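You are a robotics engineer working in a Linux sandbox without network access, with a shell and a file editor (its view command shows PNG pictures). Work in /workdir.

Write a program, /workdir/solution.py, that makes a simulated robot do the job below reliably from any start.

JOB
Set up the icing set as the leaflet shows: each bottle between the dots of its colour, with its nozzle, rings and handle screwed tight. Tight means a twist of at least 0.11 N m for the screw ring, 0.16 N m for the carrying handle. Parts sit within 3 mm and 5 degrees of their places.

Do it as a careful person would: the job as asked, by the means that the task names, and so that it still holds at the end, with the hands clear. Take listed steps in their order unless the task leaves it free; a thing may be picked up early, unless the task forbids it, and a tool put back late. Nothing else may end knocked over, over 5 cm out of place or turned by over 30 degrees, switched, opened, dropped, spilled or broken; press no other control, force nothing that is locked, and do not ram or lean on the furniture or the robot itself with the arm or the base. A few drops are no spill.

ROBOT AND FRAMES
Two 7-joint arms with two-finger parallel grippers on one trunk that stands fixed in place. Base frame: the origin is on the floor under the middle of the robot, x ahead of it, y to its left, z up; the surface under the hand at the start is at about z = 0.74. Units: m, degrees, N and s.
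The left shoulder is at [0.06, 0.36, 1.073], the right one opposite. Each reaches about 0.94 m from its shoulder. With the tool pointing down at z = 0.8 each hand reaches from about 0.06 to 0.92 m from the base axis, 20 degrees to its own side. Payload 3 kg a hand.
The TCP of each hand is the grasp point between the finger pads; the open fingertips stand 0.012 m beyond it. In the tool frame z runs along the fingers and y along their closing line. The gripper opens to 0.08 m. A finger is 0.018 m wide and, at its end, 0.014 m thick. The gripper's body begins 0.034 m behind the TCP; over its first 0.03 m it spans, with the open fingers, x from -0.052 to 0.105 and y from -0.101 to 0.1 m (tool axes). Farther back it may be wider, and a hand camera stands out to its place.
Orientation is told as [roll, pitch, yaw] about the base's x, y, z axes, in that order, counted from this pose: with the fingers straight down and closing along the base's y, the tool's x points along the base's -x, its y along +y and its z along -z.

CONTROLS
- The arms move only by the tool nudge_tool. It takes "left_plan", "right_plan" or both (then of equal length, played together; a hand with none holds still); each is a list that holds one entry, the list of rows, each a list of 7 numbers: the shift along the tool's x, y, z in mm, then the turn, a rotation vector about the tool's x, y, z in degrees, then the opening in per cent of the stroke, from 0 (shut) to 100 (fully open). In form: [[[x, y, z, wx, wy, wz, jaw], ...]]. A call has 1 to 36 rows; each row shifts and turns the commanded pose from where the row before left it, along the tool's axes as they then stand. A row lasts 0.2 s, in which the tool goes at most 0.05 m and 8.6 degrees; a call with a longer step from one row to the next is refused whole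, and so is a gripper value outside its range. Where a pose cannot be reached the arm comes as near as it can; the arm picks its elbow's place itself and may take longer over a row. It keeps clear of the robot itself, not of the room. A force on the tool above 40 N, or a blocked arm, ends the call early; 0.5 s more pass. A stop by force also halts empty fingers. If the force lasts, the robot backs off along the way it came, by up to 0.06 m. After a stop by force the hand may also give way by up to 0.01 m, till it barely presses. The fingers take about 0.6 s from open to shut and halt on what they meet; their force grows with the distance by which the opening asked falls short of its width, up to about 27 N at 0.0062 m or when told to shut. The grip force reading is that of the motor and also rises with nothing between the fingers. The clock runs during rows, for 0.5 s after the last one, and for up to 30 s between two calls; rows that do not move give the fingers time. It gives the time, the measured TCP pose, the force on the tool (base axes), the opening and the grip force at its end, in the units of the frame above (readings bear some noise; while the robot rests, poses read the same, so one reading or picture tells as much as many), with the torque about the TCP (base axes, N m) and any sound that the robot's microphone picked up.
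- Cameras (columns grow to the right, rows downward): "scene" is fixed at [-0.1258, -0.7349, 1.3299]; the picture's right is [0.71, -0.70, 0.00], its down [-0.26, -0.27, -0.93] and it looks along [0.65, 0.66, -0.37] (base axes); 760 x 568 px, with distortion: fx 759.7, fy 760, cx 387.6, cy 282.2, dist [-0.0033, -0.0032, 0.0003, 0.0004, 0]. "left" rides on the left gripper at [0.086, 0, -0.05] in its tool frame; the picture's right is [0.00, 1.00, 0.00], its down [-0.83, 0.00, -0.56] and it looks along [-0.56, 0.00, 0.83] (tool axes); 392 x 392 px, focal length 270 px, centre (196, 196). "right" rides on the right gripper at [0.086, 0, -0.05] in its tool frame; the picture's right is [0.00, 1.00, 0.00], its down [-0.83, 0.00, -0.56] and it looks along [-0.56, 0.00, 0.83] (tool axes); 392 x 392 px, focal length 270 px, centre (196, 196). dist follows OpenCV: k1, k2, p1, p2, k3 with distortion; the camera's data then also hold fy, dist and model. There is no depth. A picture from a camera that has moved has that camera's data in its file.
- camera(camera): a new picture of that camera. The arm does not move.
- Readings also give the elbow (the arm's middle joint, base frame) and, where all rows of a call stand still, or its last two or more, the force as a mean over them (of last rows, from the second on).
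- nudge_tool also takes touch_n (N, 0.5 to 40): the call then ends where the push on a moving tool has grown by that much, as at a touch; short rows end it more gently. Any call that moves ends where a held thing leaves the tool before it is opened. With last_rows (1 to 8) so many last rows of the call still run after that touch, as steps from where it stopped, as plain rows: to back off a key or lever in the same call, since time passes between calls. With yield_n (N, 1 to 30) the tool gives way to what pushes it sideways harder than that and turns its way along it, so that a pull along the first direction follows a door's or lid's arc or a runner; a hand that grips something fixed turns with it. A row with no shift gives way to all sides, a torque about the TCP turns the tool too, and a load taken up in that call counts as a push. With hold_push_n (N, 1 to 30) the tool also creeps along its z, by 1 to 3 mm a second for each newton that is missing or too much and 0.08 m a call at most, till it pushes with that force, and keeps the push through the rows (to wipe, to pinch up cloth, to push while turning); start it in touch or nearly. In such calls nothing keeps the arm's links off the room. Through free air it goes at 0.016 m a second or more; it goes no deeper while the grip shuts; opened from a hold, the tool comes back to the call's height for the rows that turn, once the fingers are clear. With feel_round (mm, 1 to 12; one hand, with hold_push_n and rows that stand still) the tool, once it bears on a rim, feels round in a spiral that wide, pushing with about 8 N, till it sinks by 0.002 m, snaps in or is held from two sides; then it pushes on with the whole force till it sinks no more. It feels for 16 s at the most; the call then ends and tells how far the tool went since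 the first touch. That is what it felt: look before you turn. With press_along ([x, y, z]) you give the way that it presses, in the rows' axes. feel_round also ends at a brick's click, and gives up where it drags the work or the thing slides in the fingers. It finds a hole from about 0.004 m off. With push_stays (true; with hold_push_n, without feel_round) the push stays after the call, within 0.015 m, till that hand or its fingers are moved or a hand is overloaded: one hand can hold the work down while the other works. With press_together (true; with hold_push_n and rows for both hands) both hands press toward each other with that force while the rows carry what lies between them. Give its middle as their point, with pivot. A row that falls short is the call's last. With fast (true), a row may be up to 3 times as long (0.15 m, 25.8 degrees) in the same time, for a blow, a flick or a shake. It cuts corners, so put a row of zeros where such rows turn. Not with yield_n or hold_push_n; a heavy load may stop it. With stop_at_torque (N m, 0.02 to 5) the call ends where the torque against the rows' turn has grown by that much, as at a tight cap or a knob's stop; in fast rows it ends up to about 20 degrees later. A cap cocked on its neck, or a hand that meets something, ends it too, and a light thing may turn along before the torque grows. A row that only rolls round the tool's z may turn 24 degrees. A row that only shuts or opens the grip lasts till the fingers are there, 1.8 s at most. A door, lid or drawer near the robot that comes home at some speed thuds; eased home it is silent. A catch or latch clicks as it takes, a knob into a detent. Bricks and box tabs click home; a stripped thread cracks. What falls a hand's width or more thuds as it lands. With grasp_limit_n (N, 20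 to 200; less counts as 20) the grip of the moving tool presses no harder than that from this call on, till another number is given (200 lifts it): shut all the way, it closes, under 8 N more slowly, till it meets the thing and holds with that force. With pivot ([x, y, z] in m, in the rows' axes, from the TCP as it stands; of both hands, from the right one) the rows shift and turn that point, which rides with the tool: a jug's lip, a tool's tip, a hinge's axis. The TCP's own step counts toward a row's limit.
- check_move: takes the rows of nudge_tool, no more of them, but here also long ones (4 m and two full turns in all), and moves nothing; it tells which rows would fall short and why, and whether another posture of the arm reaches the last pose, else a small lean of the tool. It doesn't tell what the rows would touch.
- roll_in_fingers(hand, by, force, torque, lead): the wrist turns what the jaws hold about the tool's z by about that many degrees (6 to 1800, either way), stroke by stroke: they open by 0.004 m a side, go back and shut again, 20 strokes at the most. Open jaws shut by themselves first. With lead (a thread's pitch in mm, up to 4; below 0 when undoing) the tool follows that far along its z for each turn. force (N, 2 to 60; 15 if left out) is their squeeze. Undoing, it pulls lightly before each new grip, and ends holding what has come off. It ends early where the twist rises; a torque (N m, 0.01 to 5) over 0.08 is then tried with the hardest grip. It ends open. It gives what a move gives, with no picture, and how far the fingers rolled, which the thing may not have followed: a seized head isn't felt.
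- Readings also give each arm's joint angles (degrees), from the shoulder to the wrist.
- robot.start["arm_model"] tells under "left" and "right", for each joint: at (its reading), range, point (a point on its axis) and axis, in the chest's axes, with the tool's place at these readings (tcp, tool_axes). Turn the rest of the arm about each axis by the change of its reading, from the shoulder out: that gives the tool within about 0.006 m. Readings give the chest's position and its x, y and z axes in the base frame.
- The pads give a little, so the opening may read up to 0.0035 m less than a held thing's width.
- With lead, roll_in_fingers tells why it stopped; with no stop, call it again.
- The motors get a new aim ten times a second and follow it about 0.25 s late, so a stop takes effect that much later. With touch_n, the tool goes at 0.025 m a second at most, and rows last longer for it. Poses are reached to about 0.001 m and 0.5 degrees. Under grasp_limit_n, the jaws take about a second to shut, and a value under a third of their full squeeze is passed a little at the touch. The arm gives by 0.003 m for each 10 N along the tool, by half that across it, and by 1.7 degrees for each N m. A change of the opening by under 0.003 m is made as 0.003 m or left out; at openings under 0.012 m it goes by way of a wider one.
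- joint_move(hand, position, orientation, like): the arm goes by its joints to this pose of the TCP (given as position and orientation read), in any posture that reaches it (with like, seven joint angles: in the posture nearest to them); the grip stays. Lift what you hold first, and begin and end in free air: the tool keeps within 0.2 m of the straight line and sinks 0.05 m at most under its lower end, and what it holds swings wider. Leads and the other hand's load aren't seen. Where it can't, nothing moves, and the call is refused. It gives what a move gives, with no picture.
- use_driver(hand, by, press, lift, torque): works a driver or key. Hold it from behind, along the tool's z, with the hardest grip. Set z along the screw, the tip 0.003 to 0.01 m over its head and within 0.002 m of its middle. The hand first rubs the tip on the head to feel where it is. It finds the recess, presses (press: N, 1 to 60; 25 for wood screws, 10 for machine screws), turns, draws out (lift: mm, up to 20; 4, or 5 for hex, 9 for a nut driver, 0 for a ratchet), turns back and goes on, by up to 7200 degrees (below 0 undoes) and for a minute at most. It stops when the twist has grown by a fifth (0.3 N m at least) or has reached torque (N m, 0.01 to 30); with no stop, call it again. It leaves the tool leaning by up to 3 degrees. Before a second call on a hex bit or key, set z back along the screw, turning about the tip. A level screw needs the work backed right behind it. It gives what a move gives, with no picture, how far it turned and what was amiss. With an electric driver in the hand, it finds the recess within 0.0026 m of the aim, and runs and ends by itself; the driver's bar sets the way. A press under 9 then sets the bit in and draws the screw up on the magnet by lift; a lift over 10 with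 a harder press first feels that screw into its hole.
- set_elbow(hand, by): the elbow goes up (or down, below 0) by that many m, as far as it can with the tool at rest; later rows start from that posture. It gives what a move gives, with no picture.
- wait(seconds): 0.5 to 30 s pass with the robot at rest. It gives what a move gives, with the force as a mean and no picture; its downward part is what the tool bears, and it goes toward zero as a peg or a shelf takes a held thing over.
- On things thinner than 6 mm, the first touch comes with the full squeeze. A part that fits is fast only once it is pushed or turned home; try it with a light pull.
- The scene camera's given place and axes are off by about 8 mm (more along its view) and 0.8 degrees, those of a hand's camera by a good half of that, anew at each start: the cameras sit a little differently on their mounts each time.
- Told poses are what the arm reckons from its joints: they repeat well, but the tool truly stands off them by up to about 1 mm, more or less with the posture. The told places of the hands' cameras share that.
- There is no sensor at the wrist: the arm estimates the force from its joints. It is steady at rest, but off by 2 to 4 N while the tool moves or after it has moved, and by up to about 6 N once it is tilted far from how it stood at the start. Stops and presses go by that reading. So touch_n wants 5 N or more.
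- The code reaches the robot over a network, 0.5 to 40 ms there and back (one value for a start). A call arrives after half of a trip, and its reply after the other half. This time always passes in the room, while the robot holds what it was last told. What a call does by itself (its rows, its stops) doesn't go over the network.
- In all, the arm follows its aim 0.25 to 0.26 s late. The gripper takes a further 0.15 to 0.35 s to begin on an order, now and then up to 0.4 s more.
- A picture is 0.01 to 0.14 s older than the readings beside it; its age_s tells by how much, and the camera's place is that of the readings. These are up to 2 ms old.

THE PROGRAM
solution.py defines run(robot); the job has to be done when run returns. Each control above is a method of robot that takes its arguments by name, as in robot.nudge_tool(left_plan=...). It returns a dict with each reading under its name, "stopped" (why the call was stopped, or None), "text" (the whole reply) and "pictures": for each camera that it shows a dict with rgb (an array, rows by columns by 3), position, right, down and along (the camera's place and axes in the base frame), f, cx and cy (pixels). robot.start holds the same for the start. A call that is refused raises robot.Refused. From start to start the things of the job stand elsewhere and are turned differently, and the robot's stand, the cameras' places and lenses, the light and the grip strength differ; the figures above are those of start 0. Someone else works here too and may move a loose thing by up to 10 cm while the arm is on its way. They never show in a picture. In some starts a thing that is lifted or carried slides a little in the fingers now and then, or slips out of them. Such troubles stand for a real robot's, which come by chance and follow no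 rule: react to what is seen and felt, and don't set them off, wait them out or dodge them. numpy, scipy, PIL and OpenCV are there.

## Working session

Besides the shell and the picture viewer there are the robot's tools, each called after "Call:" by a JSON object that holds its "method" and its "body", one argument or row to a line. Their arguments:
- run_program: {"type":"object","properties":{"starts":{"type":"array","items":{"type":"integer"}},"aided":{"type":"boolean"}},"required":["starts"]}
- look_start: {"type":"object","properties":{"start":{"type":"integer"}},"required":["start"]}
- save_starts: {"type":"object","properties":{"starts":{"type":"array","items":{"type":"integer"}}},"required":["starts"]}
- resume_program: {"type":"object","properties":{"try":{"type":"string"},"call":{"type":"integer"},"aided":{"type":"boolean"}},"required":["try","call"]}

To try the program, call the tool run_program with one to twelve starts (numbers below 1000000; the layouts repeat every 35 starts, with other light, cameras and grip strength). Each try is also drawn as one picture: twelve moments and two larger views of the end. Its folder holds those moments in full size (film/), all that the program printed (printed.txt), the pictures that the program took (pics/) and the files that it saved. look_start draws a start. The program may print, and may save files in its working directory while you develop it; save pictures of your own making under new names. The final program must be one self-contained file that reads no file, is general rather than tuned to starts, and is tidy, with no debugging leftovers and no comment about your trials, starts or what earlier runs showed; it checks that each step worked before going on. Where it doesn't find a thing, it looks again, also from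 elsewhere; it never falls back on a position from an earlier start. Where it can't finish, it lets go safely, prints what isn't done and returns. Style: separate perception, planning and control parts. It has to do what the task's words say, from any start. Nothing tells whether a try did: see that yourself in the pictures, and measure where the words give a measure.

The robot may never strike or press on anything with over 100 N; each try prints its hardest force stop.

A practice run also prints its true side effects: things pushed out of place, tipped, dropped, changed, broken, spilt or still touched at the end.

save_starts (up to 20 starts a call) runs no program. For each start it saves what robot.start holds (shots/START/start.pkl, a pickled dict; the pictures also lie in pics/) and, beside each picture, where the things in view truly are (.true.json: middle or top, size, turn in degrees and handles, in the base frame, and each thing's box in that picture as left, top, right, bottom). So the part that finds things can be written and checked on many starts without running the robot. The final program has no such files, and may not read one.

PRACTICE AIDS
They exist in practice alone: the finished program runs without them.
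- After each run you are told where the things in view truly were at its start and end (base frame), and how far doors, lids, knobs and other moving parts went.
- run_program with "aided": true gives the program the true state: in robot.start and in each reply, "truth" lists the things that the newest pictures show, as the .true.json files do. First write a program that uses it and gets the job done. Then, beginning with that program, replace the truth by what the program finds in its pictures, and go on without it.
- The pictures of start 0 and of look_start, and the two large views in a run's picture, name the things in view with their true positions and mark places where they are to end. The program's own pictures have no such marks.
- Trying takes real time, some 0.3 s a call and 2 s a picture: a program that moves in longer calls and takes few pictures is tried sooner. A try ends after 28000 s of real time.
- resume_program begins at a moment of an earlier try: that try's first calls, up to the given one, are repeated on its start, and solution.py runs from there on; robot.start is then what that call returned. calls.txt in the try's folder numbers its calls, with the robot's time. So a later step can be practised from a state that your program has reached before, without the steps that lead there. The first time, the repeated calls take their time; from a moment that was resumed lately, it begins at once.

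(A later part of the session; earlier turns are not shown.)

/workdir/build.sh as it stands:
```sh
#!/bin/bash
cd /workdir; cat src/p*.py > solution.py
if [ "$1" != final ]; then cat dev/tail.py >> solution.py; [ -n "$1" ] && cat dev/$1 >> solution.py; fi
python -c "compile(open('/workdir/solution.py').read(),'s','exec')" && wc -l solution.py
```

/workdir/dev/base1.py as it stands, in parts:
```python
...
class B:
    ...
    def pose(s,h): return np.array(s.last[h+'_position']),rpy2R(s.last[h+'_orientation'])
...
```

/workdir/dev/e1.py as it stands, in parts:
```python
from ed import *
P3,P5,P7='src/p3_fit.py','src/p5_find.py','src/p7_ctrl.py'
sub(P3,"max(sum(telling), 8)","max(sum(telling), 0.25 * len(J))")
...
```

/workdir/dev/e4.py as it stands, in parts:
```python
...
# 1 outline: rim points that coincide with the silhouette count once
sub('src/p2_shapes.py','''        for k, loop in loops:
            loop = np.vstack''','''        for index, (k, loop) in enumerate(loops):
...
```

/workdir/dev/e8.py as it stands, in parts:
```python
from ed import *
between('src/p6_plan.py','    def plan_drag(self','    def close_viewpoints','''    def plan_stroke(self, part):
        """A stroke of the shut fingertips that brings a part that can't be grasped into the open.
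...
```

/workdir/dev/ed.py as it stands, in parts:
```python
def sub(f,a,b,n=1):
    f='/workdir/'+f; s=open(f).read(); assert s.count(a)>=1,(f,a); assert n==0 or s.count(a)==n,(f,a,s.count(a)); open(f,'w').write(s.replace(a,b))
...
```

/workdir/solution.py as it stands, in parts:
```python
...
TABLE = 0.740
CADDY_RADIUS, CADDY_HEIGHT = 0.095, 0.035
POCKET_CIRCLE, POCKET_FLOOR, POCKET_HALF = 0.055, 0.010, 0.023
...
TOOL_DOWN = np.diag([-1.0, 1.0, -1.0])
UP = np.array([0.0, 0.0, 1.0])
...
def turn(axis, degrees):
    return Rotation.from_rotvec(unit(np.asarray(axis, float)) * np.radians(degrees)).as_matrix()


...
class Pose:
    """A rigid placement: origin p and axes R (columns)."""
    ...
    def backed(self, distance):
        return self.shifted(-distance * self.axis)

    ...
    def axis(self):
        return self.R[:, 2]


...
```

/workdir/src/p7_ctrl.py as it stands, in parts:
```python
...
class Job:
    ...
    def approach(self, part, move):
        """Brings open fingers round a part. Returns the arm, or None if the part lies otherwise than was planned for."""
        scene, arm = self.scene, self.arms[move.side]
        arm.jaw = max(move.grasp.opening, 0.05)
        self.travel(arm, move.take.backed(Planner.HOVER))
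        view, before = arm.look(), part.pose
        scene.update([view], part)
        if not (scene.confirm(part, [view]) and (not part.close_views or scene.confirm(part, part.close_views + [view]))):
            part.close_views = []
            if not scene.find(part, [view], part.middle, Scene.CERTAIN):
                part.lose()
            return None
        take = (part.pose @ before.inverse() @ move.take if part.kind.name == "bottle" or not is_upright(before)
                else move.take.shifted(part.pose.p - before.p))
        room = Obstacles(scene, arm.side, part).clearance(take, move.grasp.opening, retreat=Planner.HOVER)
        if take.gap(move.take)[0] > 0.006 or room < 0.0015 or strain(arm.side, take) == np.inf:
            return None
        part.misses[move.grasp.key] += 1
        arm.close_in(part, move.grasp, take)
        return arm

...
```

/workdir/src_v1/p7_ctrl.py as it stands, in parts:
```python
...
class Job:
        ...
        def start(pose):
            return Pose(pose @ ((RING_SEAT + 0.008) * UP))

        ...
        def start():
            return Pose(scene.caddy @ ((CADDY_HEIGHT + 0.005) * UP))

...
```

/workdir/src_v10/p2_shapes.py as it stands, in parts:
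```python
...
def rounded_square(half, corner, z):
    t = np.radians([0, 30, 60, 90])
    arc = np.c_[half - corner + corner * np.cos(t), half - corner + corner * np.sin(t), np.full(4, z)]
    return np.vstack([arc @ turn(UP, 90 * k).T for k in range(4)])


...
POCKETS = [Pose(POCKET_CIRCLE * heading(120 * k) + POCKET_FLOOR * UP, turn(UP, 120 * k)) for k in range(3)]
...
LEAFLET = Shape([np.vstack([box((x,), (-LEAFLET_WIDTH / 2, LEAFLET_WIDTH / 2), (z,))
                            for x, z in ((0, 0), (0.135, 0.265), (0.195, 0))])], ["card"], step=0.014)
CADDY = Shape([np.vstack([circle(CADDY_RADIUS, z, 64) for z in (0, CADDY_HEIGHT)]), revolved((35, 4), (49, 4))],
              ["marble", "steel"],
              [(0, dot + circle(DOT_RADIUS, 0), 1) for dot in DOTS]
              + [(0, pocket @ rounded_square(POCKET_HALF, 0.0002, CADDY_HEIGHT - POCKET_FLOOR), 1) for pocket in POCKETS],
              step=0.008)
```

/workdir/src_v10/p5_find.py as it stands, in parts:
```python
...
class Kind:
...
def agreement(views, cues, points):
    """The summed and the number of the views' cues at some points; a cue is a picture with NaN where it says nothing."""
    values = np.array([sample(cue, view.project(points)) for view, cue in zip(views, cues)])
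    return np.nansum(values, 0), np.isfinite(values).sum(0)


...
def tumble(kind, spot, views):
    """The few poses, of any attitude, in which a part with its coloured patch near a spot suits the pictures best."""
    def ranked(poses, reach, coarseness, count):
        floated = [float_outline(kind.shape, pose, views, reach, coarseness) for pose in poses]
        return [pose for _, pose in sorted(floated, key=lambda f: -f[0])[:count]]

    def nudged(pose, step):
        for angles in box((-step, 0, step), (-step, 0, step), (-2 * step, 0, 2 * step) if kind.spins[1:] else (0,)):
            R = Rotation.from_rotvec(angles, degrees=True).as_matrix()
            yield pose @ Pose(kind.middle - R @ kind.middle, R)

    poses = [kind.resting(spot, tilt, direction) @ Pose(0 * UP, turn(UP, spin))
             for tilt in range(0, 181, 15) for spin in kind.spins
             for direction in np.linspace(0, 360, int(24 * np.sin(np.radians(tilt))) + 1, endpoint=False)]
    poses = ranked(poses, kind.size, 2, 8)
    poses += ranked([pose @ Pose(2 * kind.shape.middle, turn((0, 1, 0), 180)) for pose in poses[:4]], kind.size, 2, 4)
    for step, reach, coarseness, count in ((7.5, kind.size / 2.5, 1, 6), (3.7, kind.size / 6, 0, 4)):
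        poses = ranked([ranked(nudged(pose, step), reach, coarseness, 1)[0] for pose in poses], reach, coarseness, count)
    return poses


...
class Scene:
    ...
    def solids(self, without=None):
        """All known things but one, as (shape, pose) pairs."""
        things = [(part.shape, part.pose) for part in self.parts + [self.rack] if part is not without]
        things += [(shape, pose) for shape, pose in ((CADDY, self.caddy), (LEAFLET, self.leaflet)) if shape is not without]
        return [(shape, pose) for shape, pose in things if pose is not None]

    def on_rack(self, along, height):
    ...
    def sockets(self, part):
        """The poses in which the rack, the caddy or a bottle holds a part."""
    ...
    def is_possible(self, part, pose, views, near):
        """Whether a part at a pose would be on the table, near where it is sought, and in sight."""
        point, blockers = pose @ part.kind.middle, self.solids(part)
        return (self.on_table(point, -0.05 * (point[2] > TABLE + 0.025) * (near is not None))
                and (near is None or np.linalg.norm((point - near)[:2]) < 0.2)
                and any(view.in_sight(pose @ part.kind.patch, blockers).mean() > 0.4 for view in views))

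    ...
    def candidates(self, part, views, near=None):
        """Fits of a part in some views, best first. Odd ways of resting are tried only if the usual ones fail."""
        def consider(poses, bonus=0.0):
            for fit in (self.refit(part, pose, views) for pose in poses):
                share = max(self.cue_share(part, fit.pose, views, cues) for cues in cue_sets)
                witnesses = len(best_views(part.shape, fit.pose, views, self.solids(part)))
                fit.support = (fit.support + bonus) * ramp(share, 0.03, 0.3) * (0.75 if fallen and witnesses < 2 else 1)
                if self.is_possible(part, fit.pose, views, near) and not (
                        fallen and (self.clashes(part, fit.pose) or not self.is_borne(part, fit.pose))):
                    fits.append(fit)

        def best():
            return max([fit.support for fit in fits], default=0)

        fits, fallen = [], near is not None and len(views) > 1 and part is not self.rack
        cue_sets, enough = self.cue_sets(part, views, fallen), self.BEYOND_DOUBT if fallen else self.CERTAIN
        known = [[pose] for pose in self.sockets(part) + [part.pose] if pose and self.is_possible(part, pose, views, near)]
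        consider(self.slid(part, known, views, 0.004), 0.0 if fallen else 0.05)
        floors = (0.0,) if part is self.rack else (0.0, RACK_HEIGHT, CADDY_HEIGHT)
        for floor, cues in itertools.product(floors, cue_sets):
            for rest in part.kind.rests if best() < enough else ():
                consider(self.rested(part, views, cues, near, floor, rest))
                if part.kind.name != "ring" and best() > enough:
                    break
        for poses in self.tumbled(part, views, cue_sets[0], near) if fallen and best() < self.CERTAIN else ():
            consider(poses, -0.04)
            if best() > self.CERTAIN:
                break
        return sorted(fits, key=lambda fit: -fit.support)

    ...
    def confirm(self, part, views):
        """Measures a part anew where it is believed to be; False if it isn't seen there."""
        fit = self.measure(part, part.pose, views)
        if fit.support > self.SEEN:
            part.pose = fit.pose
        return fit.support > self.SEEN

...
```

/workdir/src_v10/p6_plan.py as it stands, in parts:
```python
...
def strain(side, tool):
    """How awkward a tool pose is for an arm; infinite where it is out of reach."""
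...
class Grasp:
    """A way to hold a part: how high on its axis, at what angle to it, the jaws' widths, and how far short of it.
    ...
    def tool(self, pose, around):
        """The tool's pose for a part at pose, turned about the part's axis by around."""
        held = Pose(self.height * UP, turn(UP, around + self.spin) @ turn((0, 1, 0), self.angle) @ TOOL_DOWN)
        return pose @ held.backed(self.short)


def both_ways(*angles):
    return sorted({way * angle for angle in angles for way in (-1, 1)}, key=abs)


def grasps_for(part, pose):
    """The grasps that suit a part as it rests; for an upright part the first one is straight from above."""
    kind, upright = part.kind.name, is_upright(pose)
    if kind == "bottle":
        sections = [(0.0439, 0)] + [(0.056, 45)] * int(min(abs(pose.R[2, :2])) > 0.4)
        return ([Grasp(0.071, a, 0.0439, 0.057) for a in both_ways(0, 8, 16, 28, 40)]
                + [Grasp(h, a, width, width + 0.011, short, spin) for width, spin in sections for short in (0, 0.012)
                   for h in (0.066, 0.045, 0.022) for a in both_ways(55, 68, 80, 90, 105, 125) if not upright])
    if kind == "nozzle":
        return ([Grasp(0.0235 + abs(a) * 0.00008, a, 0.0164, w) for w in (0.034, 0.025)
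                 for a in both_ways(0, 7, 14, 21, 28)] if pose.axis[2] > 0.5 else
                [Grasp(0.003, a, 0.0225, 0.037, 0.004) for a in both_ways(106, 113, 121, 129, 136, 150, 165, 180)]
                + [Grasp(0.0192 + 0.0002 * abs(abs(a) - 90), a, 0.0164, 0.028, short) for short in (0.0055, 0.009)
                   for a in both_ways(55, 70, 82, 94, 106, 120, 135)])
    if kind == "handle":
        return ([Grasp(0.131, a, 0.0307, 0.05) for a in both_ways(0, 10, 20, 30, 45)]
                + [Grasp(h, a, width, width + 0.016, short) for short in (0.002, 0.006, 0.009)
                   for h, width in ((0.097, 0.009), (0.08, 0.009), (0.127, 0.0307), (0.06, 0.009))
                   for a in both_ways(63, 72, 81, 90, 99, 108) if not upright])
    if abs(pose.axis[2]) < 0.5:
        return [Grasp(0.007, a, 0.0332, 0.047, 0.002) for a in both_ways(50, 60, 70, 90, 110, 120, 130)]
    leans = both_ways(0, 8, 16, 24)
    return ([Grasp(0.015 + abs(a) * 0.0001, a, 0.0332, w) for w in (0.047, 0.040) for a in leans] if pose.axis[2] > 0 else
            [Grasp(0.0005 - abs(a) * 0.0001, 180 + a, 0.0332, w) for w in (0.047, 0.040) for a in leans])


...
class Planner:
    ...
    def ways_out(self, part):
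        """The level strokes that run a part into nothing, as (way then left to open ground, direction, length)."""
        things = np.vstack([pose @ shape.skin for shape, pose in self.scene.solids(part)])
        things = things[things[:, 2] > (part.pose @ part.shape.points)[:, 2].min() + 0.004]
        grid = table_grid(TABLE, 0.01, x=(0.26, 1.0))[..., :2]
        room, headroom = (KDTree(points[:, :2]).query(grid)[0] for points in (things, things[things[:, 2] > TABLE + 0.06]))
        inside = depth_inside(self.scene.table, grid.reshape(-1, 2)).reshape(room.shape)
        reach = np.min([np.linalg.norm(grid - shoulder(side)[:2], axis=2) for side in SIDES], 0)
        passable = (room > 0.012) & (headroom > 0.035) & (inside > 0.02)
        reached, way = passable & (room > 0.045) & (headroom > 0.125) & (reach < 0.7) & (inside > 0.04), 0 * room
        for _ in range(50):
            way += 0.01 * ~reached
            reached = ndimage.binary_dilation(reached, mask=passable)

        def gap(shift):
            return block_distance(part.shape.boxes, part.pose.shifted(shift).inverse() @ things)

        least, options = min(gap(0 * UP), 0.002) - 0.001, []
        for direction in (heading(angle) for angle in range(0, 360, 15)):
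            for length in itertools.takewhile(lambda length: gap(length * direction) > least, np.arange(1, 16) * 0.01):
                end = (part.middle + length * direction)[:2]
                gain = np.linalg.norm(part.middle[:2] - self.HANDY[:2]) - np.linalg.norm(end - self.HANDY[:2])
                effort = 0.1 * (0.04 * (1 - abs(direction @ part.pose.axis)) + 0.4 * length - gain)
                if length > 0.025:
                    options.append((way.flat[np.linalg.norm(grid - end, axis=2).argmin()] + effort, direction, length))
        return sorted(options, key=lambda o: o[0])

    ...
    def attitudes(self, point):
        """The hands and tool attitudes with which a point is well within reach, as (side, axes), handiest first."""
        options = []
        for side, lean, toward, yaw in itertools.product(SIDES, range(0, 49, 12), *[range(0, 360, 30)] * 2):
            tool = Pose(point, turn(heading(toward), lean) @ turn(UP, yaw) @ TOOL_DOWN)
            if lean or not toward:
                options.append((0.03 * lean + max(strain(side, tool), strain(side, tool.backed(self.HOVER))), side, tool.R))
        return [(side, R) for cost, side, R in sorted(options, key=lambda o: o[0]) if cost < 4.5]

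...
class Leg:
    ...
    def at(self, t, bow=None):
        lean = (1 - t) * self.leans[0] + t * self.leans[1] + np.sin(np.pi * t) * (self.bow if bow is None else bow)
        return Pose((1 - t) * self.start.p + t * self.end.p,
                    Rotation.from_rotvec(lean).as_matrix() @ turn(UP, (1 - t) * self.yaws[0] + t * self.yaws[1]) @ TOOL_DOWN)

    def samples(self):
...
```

```bash
cd /workdir && sed -n 106,114p src/p2_shapes.py; cd dev && PYTHONPATH=. python - <<'E'
from ed import *
sub('src/p5_find.py','"""The summed and the number of the views\' cues at some points; a cue is a picture with NaN where it says nothing."""','"""The sum and the number of the views\' cues at some points; a cue is a picture with NaN where it is silent."""')
sub('src/p5_find.py','''        poses = ranked([ranked(nudged(pose, step), reach, coarseness, 1)[0] for pose in poses], reach, coarseness, count)
''','''        improved = [ranked(nudged(pose, step), reach, coarseness, 1)[0] for pose in poses]
        poses = ranked(improved, reach, coarseness, count)
''')
sub('src/p5_find.py','''        things += [(shape, pose) for shape, pose in ((CADDY, self.caddy), (LEAFLET, self.leaflet)) if shape is not without]
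        return [(shape, pose) for shape, pose in things if pose is not None]
''','''        things += [(CADDY, self.caddy), (LEAFLET, self.leaflet)]
        return [(shape, pose) for shape, pose in things if pose is not None and shape is not without]
''')
sub('src/p5_find.py','''        known = [[pose] for pose in self.sockets(part) + [part.pose] if pose and self.is_possible(part, pose, views, near)]
''','''        known = [[pose] for pose in self.sockets(part) + [part.pose]
                 if pose and self.is_possible(part, pose, views, near)]
''')
sub('src/p6_plan.py','''    leans = both_ways(0, 8, 16, 24)
    return ([Grasp(0.015 + abs(a) * 0.0001, a, 0.0332, w) for w in (0.047, 0.040) for a in leans] if pose.axis[2] > 0 else
            [Grasp(0.0005 - abs(a) * 0.0001, 180 + a, 0.0332, w) for w in (0.047, 0.040) for a in leans])
''','''    return [Grasp(0.015 + abs(a) * 0.0001, a, 0.0332, w) if pose.axis[2] > 0 else
            Grasp(0.0005 - abs(a) * 0.0001, 180 + a, 0.0332, w)
            for w in (0.047, 0.040) for a in both_ways(0, 8, 16, 24)]
''')
sub('src/p6_plan.py','''        room, headroom = (KDTree(points[:, :2]).query(grid)[0] for points in (things, things[things[:, 2] > TABLE + 0.06]))
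''','''        tall = things[things[:, 2] > TABLE + 0.06]
        room, headroom = (KDTree(points[:, :2]).query(grid)[0] for points in (things, tall))
''')
sub('src/p6_plan.py','''                options.append((0.03 * lean + max(strain(side, tool), strain(side, tool.backed(self.HOVER))), side, tool.R))
''','''                cost = 0.03 * lean + max(strain(side, tool), strain(side, tool.backed(self.HOVER)))
                options.append((cost, side, tool.R))
''')
sub('src/p6_plan.py','''        return Pose((1 - t) * self.start.p + t * self.end.p,
                    Rotation.from_rotvec(lean).as_matrix() @ turn(UP, (1 - t) * self.yaws[0] + t * self.yaws[1]) @ TOOL_DOWN)
''','''        yaw = (1 - t) * self.yaws[0] + t * self.yaws[1]
        return Pose((1 - t) * self.start.p + t * self.end.p,
                    Rotation.from_rotvec(lean).as_matrix() @ turn(UP, yaw) @ TOOL_DOWN)
''')
sub('src/p7_ctrl.py','"""Brings open fingers round a part. Returns the arm, or None if the part lies otherwise than was planned for."""','"""Brings open fingers round a part. Returns the arm, or None if the part lies otherwise than planned for."""')
sub('src/p7_ctrl.py','''        if not (scene.confirm(part, [view]) and (not part.close_views or scene.confirm(part, part.close_views + [view]))):
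''','''        if not scene.confirm(part, [view]) or part.close_views and not scene.confirm(part, part.close_views + [view]):
''')
sub('src/p2_shapes.py','''              + [(0, pocket @ rounded_square(POCKET_HALF, 0.0002, CADDY_HEIGHT - POCKET_FLOOR), 1) for pocket in POCKETS],
''','''              + [(0, pocket @ rounded_square(POCKET_HALF, 0.0002, CADDY_HEIGHT - POCKET_FLOOR), 1)
                 for pocket in POCKETS],
''')
E
cd ..; ./build.sh final; awk 'length>120' solution.py | wc -l; ./build.sh
```

```text
RACK = Shape([box((-0.110, 0.110), (-0.028, 0.028), (0, RACK_HEIGHT))], ["wood"], step=0.005)
PEG = Shape([revolved((0, 3.5), (12, 3.5))], ["wood"])
LEAFLET = Shape([np.vstack([box((x,), (-LEAFLET_WIDTH / 2, LEAFLET_WIDTH / 2), (z,))
                            for x, z in ((0, 0), (0.135, 0.265), (0.195, 0))])], ["card"], step=0.014)
CADDY = Shape([np.vstack([circle(CADDY_RADIUS, z, 64) for z in (0, CADDY_HEIGHT)]), revolved((35, 4), (49, 4))],
              ["marble", "steel"],
              [(0, dot + circle(DOT_RADIUS, 0), 1) for dot in DOTS]
              + [(0, pocket @ rounded_square(POCKET_HALF, 0.0002, CADDY_HEIGHT - POCKET_FLOOR), 1) for pocket in POCKETS],
              step=0.008)
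2350 solution.py
0
2470 solution.py
```

```bash
cd /workdir && ./build.sh final && cp solution.py final_v10.py
```

```text
2350 solution.py
```

Call:
{"method": "run_program", "body": {
  "starts": [200,201,202,203,204,205,206,207,208,209]
}}

```text
start 200: the program ran to its end; ended at 759 s after 227 calls; force stops 0; side effects: none; picture: runs/034_start200/film.png
truly, at the start (base frame, m): marble caddy middle [0.627, 0.204, 0.764], turned 83.0 degrees; chocolate icing bottle middle [0.745, 0.483, 0.789], turned -42.0 degrees; silver star nozzle middle [0.771, -0.115, 0.767], turned -118.0 degrees; pink icing bottle middle [0.683, 0.389, 0.789], turned -71.0 degrees; gold round nozzle middle [0.823, -0.019, 0.767], turned -118.0 degrees; green icing bottle middle [0.586, 0.362, 0.789], turned -170.0 degrees; blue leaf nozzle middle [0.797, -0.067, 0.767], turned -118.0 degrees; screw ring middle [0.617, 0.038, 0.747], turned 165.0 degrees; screw ring middle [0.552, 0.036, 0.747], turned 15.0 degrees; screw ring middle [0.522, -0.115, 0.747], turned -69.0 degrees; carrying handle middle [0.726, -0.174, 0.772], turned 29.0 degrees; nozzle rack middle [0.783, -0.093, 0.753], turned -118.0 degrees
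truly, at the end (base frame, m): marble caddy middle [0.627, 0.204, 0.764], turned 83.0 degrees; chocolate icing bottle middle [0.593, 0.16, 0.799], turned -38.0 degrees; silver star nozzle middle [0.592, 0.16, 0.861], turned -134.0 degrees; pink icing bottle middle [0.682, 0.198, 0.799], turned 174.0 degrees; gold round nozzle middle [0.682, 0.198, 0.861], turned -87.0 degrees; green icing bottle middle [0.605, 0.256, 0.799], turned -158.0 degrees; blue leaf nozzle middle [0.605, 0.256, 0.861], turned -91.0 degrees; screw ring middle [0.682, 0.198, 0.846], turned 140.0 degrees; screw ring middle [0.605, 0.256, 0.846], turned 19.0 degrees; screw ring middle [0.593, 0.16, 0.846], turned -64.0 degrees; carrying handle middle [0.627, 0.204, 0.845], turned -19.0 degrees
The icing set is assembled.

start 201: the program ran to its end; ended at 863 s after 278 calls; force stops 0; side effects: none; picture: runs/034_start201/film.png
truly, at the start (base frame, m): marble caddy middle [0.725, 0.193, 0.764], turned -88.0 degrees; chocolate icing bottle middle [0.629, 0.478, 0.789], turned 107.0 degrees; silver star nozzle middle [0.771, -0.122, 0.767], turned -99.0 degrees; pink icing bottle middle [0.774, 0.395, 0.789], turned -119.0 degrees; gold round nozzle middle [0.789, -0.014, 0.767], turned -99.0 degrees; green icing bottle middle [0.553, 0.347, 0.789], turned -98.0 degrees; blue leaf nozzle middle [0.78, -0.068, 0.767], turned -99.0 degrees; screw ring middle [0.691, 0.015, 0.747], turned -74.0 degrees; screw ring middle [0.659, -0.061, 0.747], turned -104.0 degrees; screw ring middle [0.689, -0.129, 0.747], turned -99.0 degrees; carrying handle middle [0.752, -0.196, 0.76], turned -79.0 degrees; icing set leaflet middle [0.948, 0.268, 0.873], turned -89.0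 degrees
truly, at the end (base frame, m): marble caddy middle [0.725, 0.193, 0.764], turned -88.0 degrees; chocolate icing bottle middle [0.751, 0.242, 0.799], turned 152.0 degrees; silver star nozzle middle [0.751, 0.243, 0.861], turned -59.0 degrees; pink icing bottle middle [0.669, 0.19, 0.799], turned -178.0 degrees; gold round nozzle middle [0.669, 0.19, 0.861], turned -99.0 degrees; green icing bottle middle [0.755, 0.146, 0.799], turned -146.0 degrees; blue leaf nozzle middle [0.755, 0.146, 0.861], turned -127.0 degrees; screw ring middle [0.669, 0.19, 0.846], turned -72.0 degrees; screw ring middle [0.755, 0.146, 0.846], turned -99.0 degrees; screw ring middle [0.751, 0.242, 0.846], turned -31.0 degrees; carrying handle middle [0.725, 0.193, 0.845], turned 127.0 degrees
Setback: stopped in row 13 (right hand): the held thing left the tool; the commanded pose is now the measured one.
The icing set is assembled.

start 202: the program ran to its end; ended at 851 s after 261 calls; force stops 0; side effects: none; picture: runs/034_start202/film.png
truly, at the start (base frame, m): marble caddy middle [0.699, 0.158, 0.764], turned -81.0 degrees; chocolate icing bottle middle [0.754, 0.421, 0.789], turned -123.0 degrees; silver star nozzle middle [0.835, -0.157, 0.767], turned -70.0 degrees; pink icing bottle middle [0.755, 0.326, 0.789], turned -79.0 degrees; gold round nozzle middle [0.798, -0.053, 0.767], turned -70.0 degrees; green icing bottle middle [0.534, 0.277, 0.789], turned -88.0 degrees; blue leaf nozzle middle [0.817, -0.105, 0.767], turned -70.0 degrees; screw ring middle [0.53, 0.03, 0.747], turned -115.0 degrees; screw ring middle [0.612, -0.102, 0.747], turned -109.0 degrees; screw ring middle [0.674, -0.044, 0.747], turned 139.0 degrees; carrying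 handle middle [0.861, -0.195, 0.761], turned -159.0 degrees; icing set leaflet middle [0.96, 0.228, 0.873], turned -97.0 degrees; nozzle rack middle [0.827, -0.133, 0.753], turned -70.0 degrees
truly, at the end (base frame, m): marble caddy middle [0.699, 0.158, 0.764], turned -81.0 degrees; chocolate icing bottle middle [0.719, 0.21, 0.799], turned -110.0 degrees; silver star nozzle middle [0.72, 0.21, 0.861], turned 100.0 degrees; pink icing bottle middle [0.643, 0.149, 0.799], turned -81.0 degrees; gold round nozzle middle [0.643, 0.149, 0.861], turned -53.0 degrees; green icing bottle middle [0.734, 0.115, 0.799], turned -51.0 degrees; blue leaf nozzle middle [0.734, 0.115, 0.861], turned -14.0 degrees; screw ring middle [0.643, 0.149, 0.846], turned -123.0 degrees; screw ring middle [0.719, 0.21, 0.846], turned -96.0 degrees; screw ring middle [0.734, 0.115, 0.846], turned 145.0 degrees; carrying handle middle [0.699, 0.158, 0.845], turned 152.0 degrees
Setback: the fingers did not close on the silver nozzle.
The icing set is assembled.

start 203: the program ran to its end; ended at 717 s after 206 calls; force stops 0; side effects: none; picture: runs/034_start203/film.png
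truly, at the start (base frame, m): marble caddy middle [0.694, 0.017, 0.764], turned 179.0 degrees; chocolate icing bottle middle [0.692, 0.36, 0.789], turned -107.0 degrees; silver star nozzle middle [0.837, -0.27, 0.767], turned -89.0 degrees; pink icing bottle middle [0.753, 0.155, 0.789], turned -71.0 degrees; gold round nozzle middle [0.836, -0.16, 0.767], turned -89.0 degrees; green icing bottle middle [0.653, 0.226, 0.789], turned -18.0 degrees; blue leaf nozzle middle [0.836, -0.215, 0.767], turned -89.0 degrees; screw ring middle [0.707, -0.113, 0.747], turned -94.0 degrees; screw ring middle [0.628, -0.159, 0.747], turned -78.0 degrees; screw ring middle [0.761, -0.222, 0.747], turned -60.0 degrees; carrying handle middle [0.837, -0.328, 0.824], turned -89.0 degrees
truly, at the end (base frame, m): marble caddy middle [0.694, 0.017, 0.764], turned 179.0 degrees; chocolate icing bottle middle [0.742, -0.012, 0.799], turned -120.0 degrees; silver star nozzle middle [0.742, -0.013, 0.861], turned 52.0 degrees; pink icing bottle middle [0.694, 0.073, 0.799], turned -91.0 degrees; gold round nozzle middle [0.694, 0.073, 0.861], turned -63.0 degrees; green icing bottle middle [0.645, -0.011, 0.799], turned -61.0 degrees; blue leaf nozzle middle [0.646, -0.011, 0.861], turned -178.0 degrees; screw ring middle [0.694, 0.073, 0.846], turned -112.0 degrees; screw ring middle [0.645, -0.011, 0.846], turned -85.0 degrees; screw ring middle [0.742, -0.012, 0.846], turned -38.0 degrees; carrying handle middle [0.694, 0.017, 0.845], turned -59.0 degrees
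The icing set is assembled.

start 204: the program ran to its end; ended at 700 s after 211 calls; force stops 0; side effects: none; picture: runs/034_start204/film.png
truly, at the start (base frame, m): marble caddy middle [0.494, 0.111, 0.764], turned 91.0 degrees; chocolate icing bottle middle [0.609, 0.377, 0.789], turned -109.0 degrees; silver star nozzle middle [0.691, -0.168, 0.767], turned -99.0 degrees; pink icing bottle middle [0.644, 0.303, 0.789], turned 175.0 degrees; gold round nozzle middle [0.708, -0.06, 0.767], turned -99.0 degrees; blue leaf nozzle middle [0.7, -0.114, 0.767], turned -99.0 degrees; screw ring middle [0.639, 0.02, 0.747], turned -86.0 degrees; screw ring middle [0.549, -0.1, 0.747], turned -85.0 degrees; screw ring middle [0.564, -0.222, 0.747], turned 118.0 degrees; carrying handle middle [0.683, -0.226, 0.824], turned -99.0 degrees; icing set leaflet middle [0.839, 0.343, 0.873], turned -92.0 degrees; nozzle rack middle [0.695, -0.144, 0.753], turned -99.0 degrees
truly, at the end (base frame, m): marble caddy middle [0.494, 0.111, 0.764], turned 91.0 degrees; chocolate icing bottle middle [0.466, 0.062, 0.799], turned 152.0 degrees; silver star nozzle middle [0.467, 0.061, 0.861], turned -149.0 degrees; pink icing bottle middle [0.55, 0.111, 0.799], turned 89.0 degrees; gold round nozzle middle [0.55, 0.111, 0.861], turned -80.0 degrees; green icing bottle middle [0.465, 0.158, 0.799], turned 32.0 degrees; blue leaf nozzle middle [0.465, 0.159, 0.861], turned -48.0 degrees; screw ring middle [0.55, 0.111, 0.846], turned -103.0 degrees; screw ring middle [0.465, 0.158, 0.846], turned -78.0 degrees; screw ring middle [0.466, 0.062, 0.846], turned 83.0 degrees; carrying handle middle [0.494, 0.111, 0.845], turned -68.0 degrees
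The icing set is assembled.

start 205: the program ran to its end; ended at 691 s after 225 calls; force stops 0; side effects: none; picture: runs/034_start205/film.png
truly, at the start (base frame, m): marble caddy middle [0.546, 0.077, 0.764], turned -95.0 degrees; chocolate icing bottle middle [0.681, 0.449, 0.789], turned 65.0 degrees; silver star nozzle middle [0.714, -0.176, 0.767], turned -104.0 degrees; pink icing bottle middle [0.685, 0.226, 0.789], turned -70.0 degrees; gold round nozzle middle [0.74, -0.069, 0.767], turned -104.0 degrees; green icing bottle middle [0.577, 0.234, 0.789], turned 98.0 degrees; blue leaf nozzle middle [0.727, -0.122, 0.767], turned -104.0 degrees; screw ring middle [0.525, -0.074, 0.747], turned -70.0 degrees; screw ring middle [0.536, -0.143, 0.747], turned -128.0 degrees; screw ring middle [0.479, -0.204, 0.747], turned -74.0 degrees; carrying handle middle [0.7, -0.232, 0.824], turned -104.0 degrees; icing set leaflet middle [0.845, 0.284, 0.873], turned -88.0 degrees; nozzle rack middle [0.72, -0.152, 0.753], turned -104.0 degrees
truly, at the end (base frame, m): marble caddy middle [0.546, 0.077, 0.764], turned -95.0 degrees; chocolate icing bottle middle [0.578, 0.123, 0.799], turned 55.0 degrees; silver star nozzle middle [0.578, 0.124, 0.861], turned -123.0 degrees; pink icing bottle middle [0.49, 0.082, 0.799], turned 174.0 degrees; gold round nozzle middle [0.49, 0.082, 0.861], turned -86.0 degrees; green icing bottle middle [0.57, 0.026, 0.799], turned 117.0 degrees; blue leaf nozzle middle [0.57, 0.026, 0.861], turned -75.0 degrees; screw ring middle [0.49, 0.082, 0.846], turned -97.0 degrees; screw ring middle [0.57, 0.026, 0.846], turned -131.0 degrees; screw ring middle [0.578, 0.123, 0.846], turned -62.0 degrees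; carrying handle middle [0.546, 0.077, 0.845], turned -65.0 degrees
The icing set is assembled.

start 206: the program ran to its end; ended at 678 s after 202 calls; force stops 0; side effects: none; picture: runs/034_start206/film.png
truly, at the start (base frame, m): marble caddy middle [0.684, 0.114, 0.764], turned -171.0 degrees; chocolate icing bottle middle [0.806, 0.399, 0.789], turned 94.0 degrees; silver star nozzle middle [0.781, -0.203, 0.767], turned -92.0 degrees; pink icing bottle middle [0.747, 0.32, 0.789], turned -106.0 degrees; gold round nozzle middle [0.784, -0.093, 0.767], turned -92.0 degrees; green icing bottle middle [0.604, 0.292, 0.789], turned -98.0 degrees; blue leaf nozzle middle [0.782, -0.148, 0.767], turned -92.0 degrees; screw ring middle [0.613, -0.037, 0.747], turned -101.0 degrees; screw ring middle [0.68, -0.114, 0.747], turned 51.0 degrees; screw ring middle [0.585, -0.16, 0.747], turned -69.0 degrees; carrying handle middle [0.779, -0.261, 0.824], turned -92.0 degrees; nozzle rack middle [0.782, -0.178, 0.753], turned -92.0 degrees; icing set leaflet middle [0.963, 0.169, 0.873], turned -93.0 degrees
truly, at the end (base frame, m): marble caddy middle [0.684, 0.114, 0.764], turned -171.0 degrees; chocolate icing bottle middle [0.735, 0.094, 0.799], turned -22.0 degrees; silver star nozzle middle [0.735, 0.094, 0.861], turned 31.0 degrees; pink icing bottle middle [0.675, 0.169, 0.799], turned -82.0 degrees; gold round nozzle middle [0.676, 0.169, 0.861], turned -76.0 degrees; green icing bottle middle [0.64, 0.079, 0.799], turned -51.0 degrees; blue leaf nozzle middle [0.639, 0.079, 0.861], turned -71.0 degrees; screw ring middle [0.675, 0.169, 0.846], turned -110.0 degrees; screw ring middle [0.64, 0.079, 0.846], turned 46.0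 degrees; screw ring middle [0.735, 0.094, 0.846], turned -68.0 degrees; carrying handle middle [0.684, 0.114, 0.845], turned -63.0 degrees
The icing set is assembled.

start 207: the program ran to its end; ended at 816 s after 284 calls; force stops 0; side effects: none; picture: runs/034_start207/film.png
truly, at the start (base frame, m): marble caddy middle [0.57, 0.122, 0.764], turned -177.0 degrees; chocolate icing bottle middle [0.632, 0.407, 0.789], turned -94.0 degrees; silver star nozzle middle [0.739, -0.131, 0.767], turned -62.0 degrees; pink icing bottle middle [0.671, 0.284, 0.789], turned -96.0 degrees; gold round nozzle middle [0.687, -0.034, 0.767], turned -62.0 degrees; green icing bottle middle [0.59, 0.325, 0.789], turned 83.0 degrees; blue leaf nozzle middle [0.713, -0.082, 0.767], turned -62.0 degrees; screw ring middle [0.499, -0.106, 0.747], turned -105.0 degrees; screw ring middle [0.533, -0.012, 0.747], turned -6.0 degrees; carrying handle middle [0.766, -0.182, 0.824], turned -62.0 degrees; icing set leaflet middle [0.844, 0.346, 0.873], turned -97.0 degrees; nozzle rack middle [0.727, -0.109, 0.753], turned -62.0 degrees
truly, at the end (base frame, m): marble caddy middle [0.57, 0.122, 0.764], turned -177.0 degrees; chocolate icing bottle middle [0.621, 0.097, 0.799], turned -116.0 degrees; silver star nozzle middle [0.62, 0.097, 0.861], turned -119.0 degrees; pink icing bottle middle [0.568, 0.178, 0.799], turned -176.0 degrees; gold round nozzle middle [0.568, 0.177, 0.861], turned -42.0 degrees; green icing bottle middle [0.524, 0.092, 0.799], turned 124.0 degrees; blue leaf nozzle middle [0.524, 0.092, 0.861], turned -58.0 degrees; screw ring middle [0.568, 0.178, 0.846], turned -48.0 degrees; screw ring middle [0.621, 0.097, 0.846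], turned -102.0 degrees; screw ring middle [0.524, 0.092, 0.846], turned 38.0 degrees; carrying handle middle [0.57, 0.122, 0.845], turned -34.0 degrees
Setback: stopped in row 5 (right hand): the held thing left the tool; the commanded pose is now the measured one.
Setback: stopped in row 3 (right hand): the held thing left the tool; the commanded pose is now the measured one.
The icing set is assembled.

start 208: the program ran to its end; ended at 708 s after 203 calls; force stops 0; side effects: none; picture: runs/034_start208/film.png
truly, at the start (base frame, m): marble caddy middle [0.59, 0.091, 0.764], turned 160.0 degrees; chocolate icing bottle middle [0.711, 0.34, 0.789], turned -47.0 degrees; silver star nozzle middle [0.765, -0.212, 0.767], turned -115.0 degrees; pink icing bottle middle [0.723, 0.259, 0.789], turned 146.0 degrees; gold round nozzle middle [0.811, -0.112, 0.767], turned -115.0 degrees; green icing bottle middle [0.536, 0.301, 0.789], turned -116.0 degrees; blue leaf nozzle middle [0.788, -0.162, 0.767], turned -115.0 degrees; screw ring middle [0.609, -0.066, 0.747], turned -98.0 degrees; screw ring middle [0.54, -0.138, 0.747], turned -103.0 degrees; screw ring middle [0.623, -0.159, 0.747], turned -112.0 degrees; carrying handle middle [0.741, -0.265, 0.824], turned -115.0 degrees; icing set leaflet middle [0.886, 0.17, 0.873], turned -90.0 degrees; nozzle rack middle [0.776, -0.189, 0.753], turned -115.0 degrees
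truly, at the end (base frame, m): marble caddy middle [0.59, 0.091, 0.764], turned 160.0 degrees; chocolate icing bottle middle [0.626, 0.048, 0.799], turned -49.0 degrees; silver star nozzle middle [0.626, 0.048, 0.861], turned -139.0 degrees; pink icing bottle middle [0.61, 0.144, 0.799], turned 69.0 degrees; gold round nozzle middle [0.61, 0.143, 0.861], turned -74.0 degrees; green icing bottle middle [0.534, 0.082, 0.799], turned -169.0 degrees; blue leaf nozzle middle [0.535, 0.081, 0.861], turned -65.0 degrees; screw ring middle [0.61, 0.144, 0.846], turned -124.0 degrees; screw ring middle [0.534, 0.082, 0.846], turned -107.0 degrees; screw ring middle [0.626, 0.048, 0.846], turned -104.0 degrees; carrying handle middle [0.59, 0.091, 0.845], turned -75.0 degrees
The icing set is assembled.

start 209: the program ran to its end; ended at 665 s after 195 calls; force stops 0; side effects: none; picture: runs/034_start209/film.png
truly, at the start (base frame, m): marble caddy middle [0.52, 0.224, 0.764], turned 179.0 degrees; chocolate icing bottle middle [0.562, 0.498, 0.789], turned -85.0 degrees; silver star nozzle middle [0.743, 0.036, 0.767], turned -81.0 degrees; pink icing bottle middle [0.727, 0.382, 0.789], turned 109.0 degrees; gold round nozzle middle [0.727, 0.144, 0.767], turned -81.0 degrees; green icing bottle middle [0.745, 0.276, 0.789], turned -99.0 degrees; blue leaf nozzle middle [0.735, 0.09, 0.767], turned -81.0 degrees; screw ring middle [0.64, 0.081, 0.747], turned -107.0 degrees; screw ring middle [0.542, 0.066, 0.747], turned -90.0 degrees; screw ring middle [0.656, -0.087, 0.747], turned -79.0 degrees; carrying handle middle [0.752, -0.022, 0.824], turned -81.0 degrees
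truly, at the end (base frame, m): marble caddy middle [0.52, 0.224, 0.764], turned 179.0 degrees; chocolate icing bottle middle [0.569, 0.195, 0.799], turned -120.0 degrees; silver star nozzle middle [0.569, 0.195, 0.861], turned -113.0 degrees; pink icing bottle middle [0.521, 0.279, 0.799], turned 90.0 degrees; gold round nozzle middle [0.521, 0.279, 0.861], turned -69.0 degrees; green icing bottle middle [0.471, 0.196, 0.799], turned -151.0 degrees; blue leaf nozzle middle [0.472, 0.196, 0.861], turned -89.0 degrees; screw ring middle [0.471, 0.196, 0.846], turned -105.0 degrees; screw ring middle [0.521, 0.279, 0.846], turned -87.0 degrees; screw ring middle [0.569, 0.195, 0.846], turned -55.0 degrees; carrying handle middle [0.52, 0.224, 0.845], turned -52.0 degrees
The icing set is assembled.
```

View /workdir/runs/034_start207/film.png

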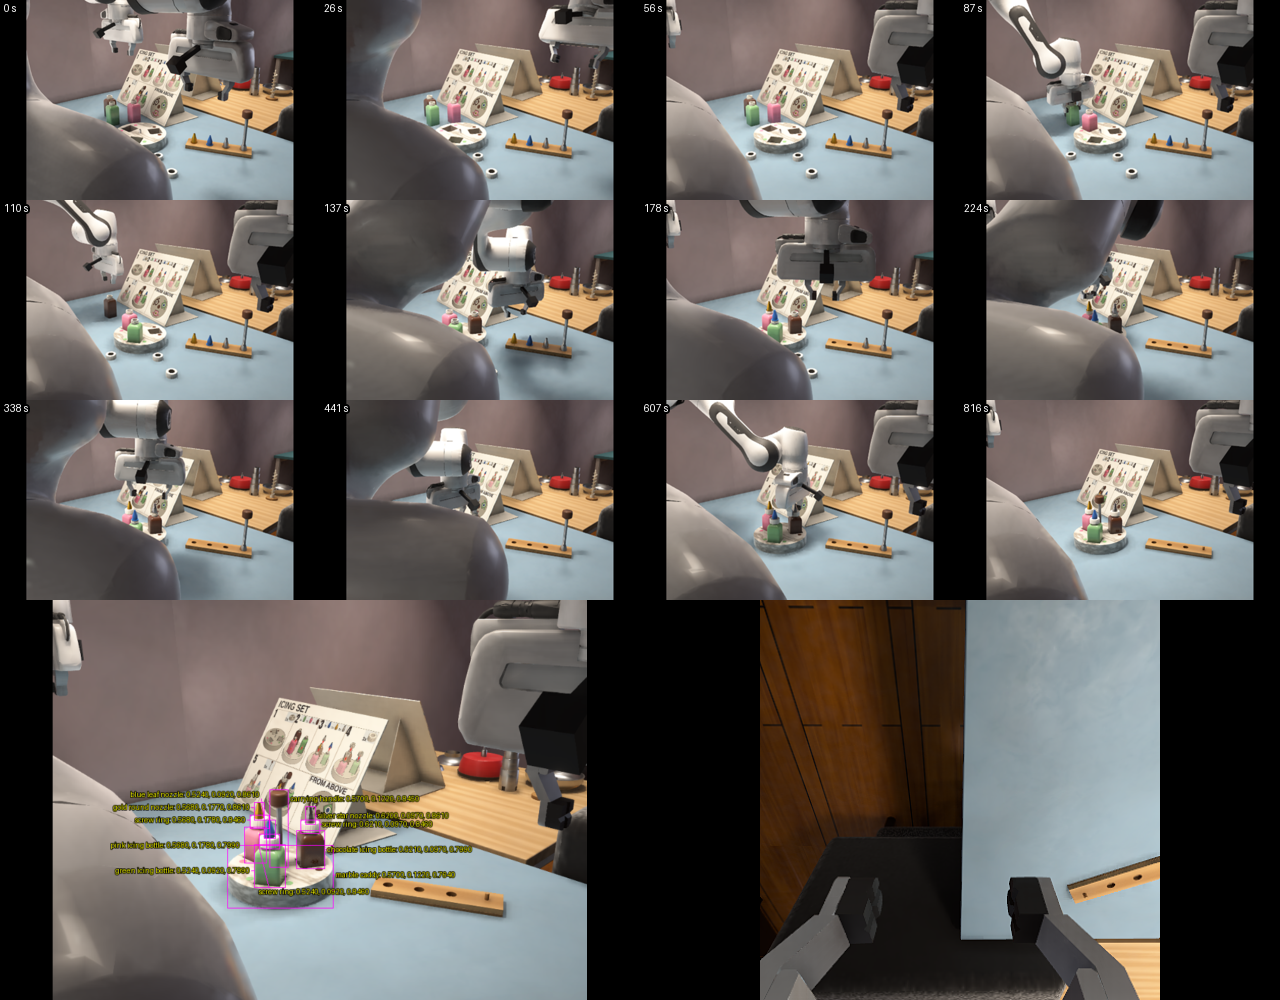

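```bash
cd /workdir && ls runs/034_start207 runs/034_start207/film | tr '\n' ' '; cat runs/034_start207/printed.txt; grep -c . runs/034_start207/calls.txt; df -h /workdir | tail -1; du -sh runs
```

```text
runs/034_start207: calls.txt film film.png pics printed.txt solution.py  runs/034_start207/film: 00_0s.png 01_26s.png 02_56s.png 03_87s.png 04_110s.png 05_137s.png 06_178s.png 07_224s.png 08_338s.png 09_441s.png 10_607s.png 11_816s.png Setback: stopped in row 5 (right hand): the held thing left the tool; the commanded pose is now the measured one.
Setback: stopped in row 3 (right hand): the held thing left the tool; the commanded pose is now the measured one.
The icing set is assembled.
284
/dev/vda        252G  7.9G   74G  10% /
6.4G	runs
```

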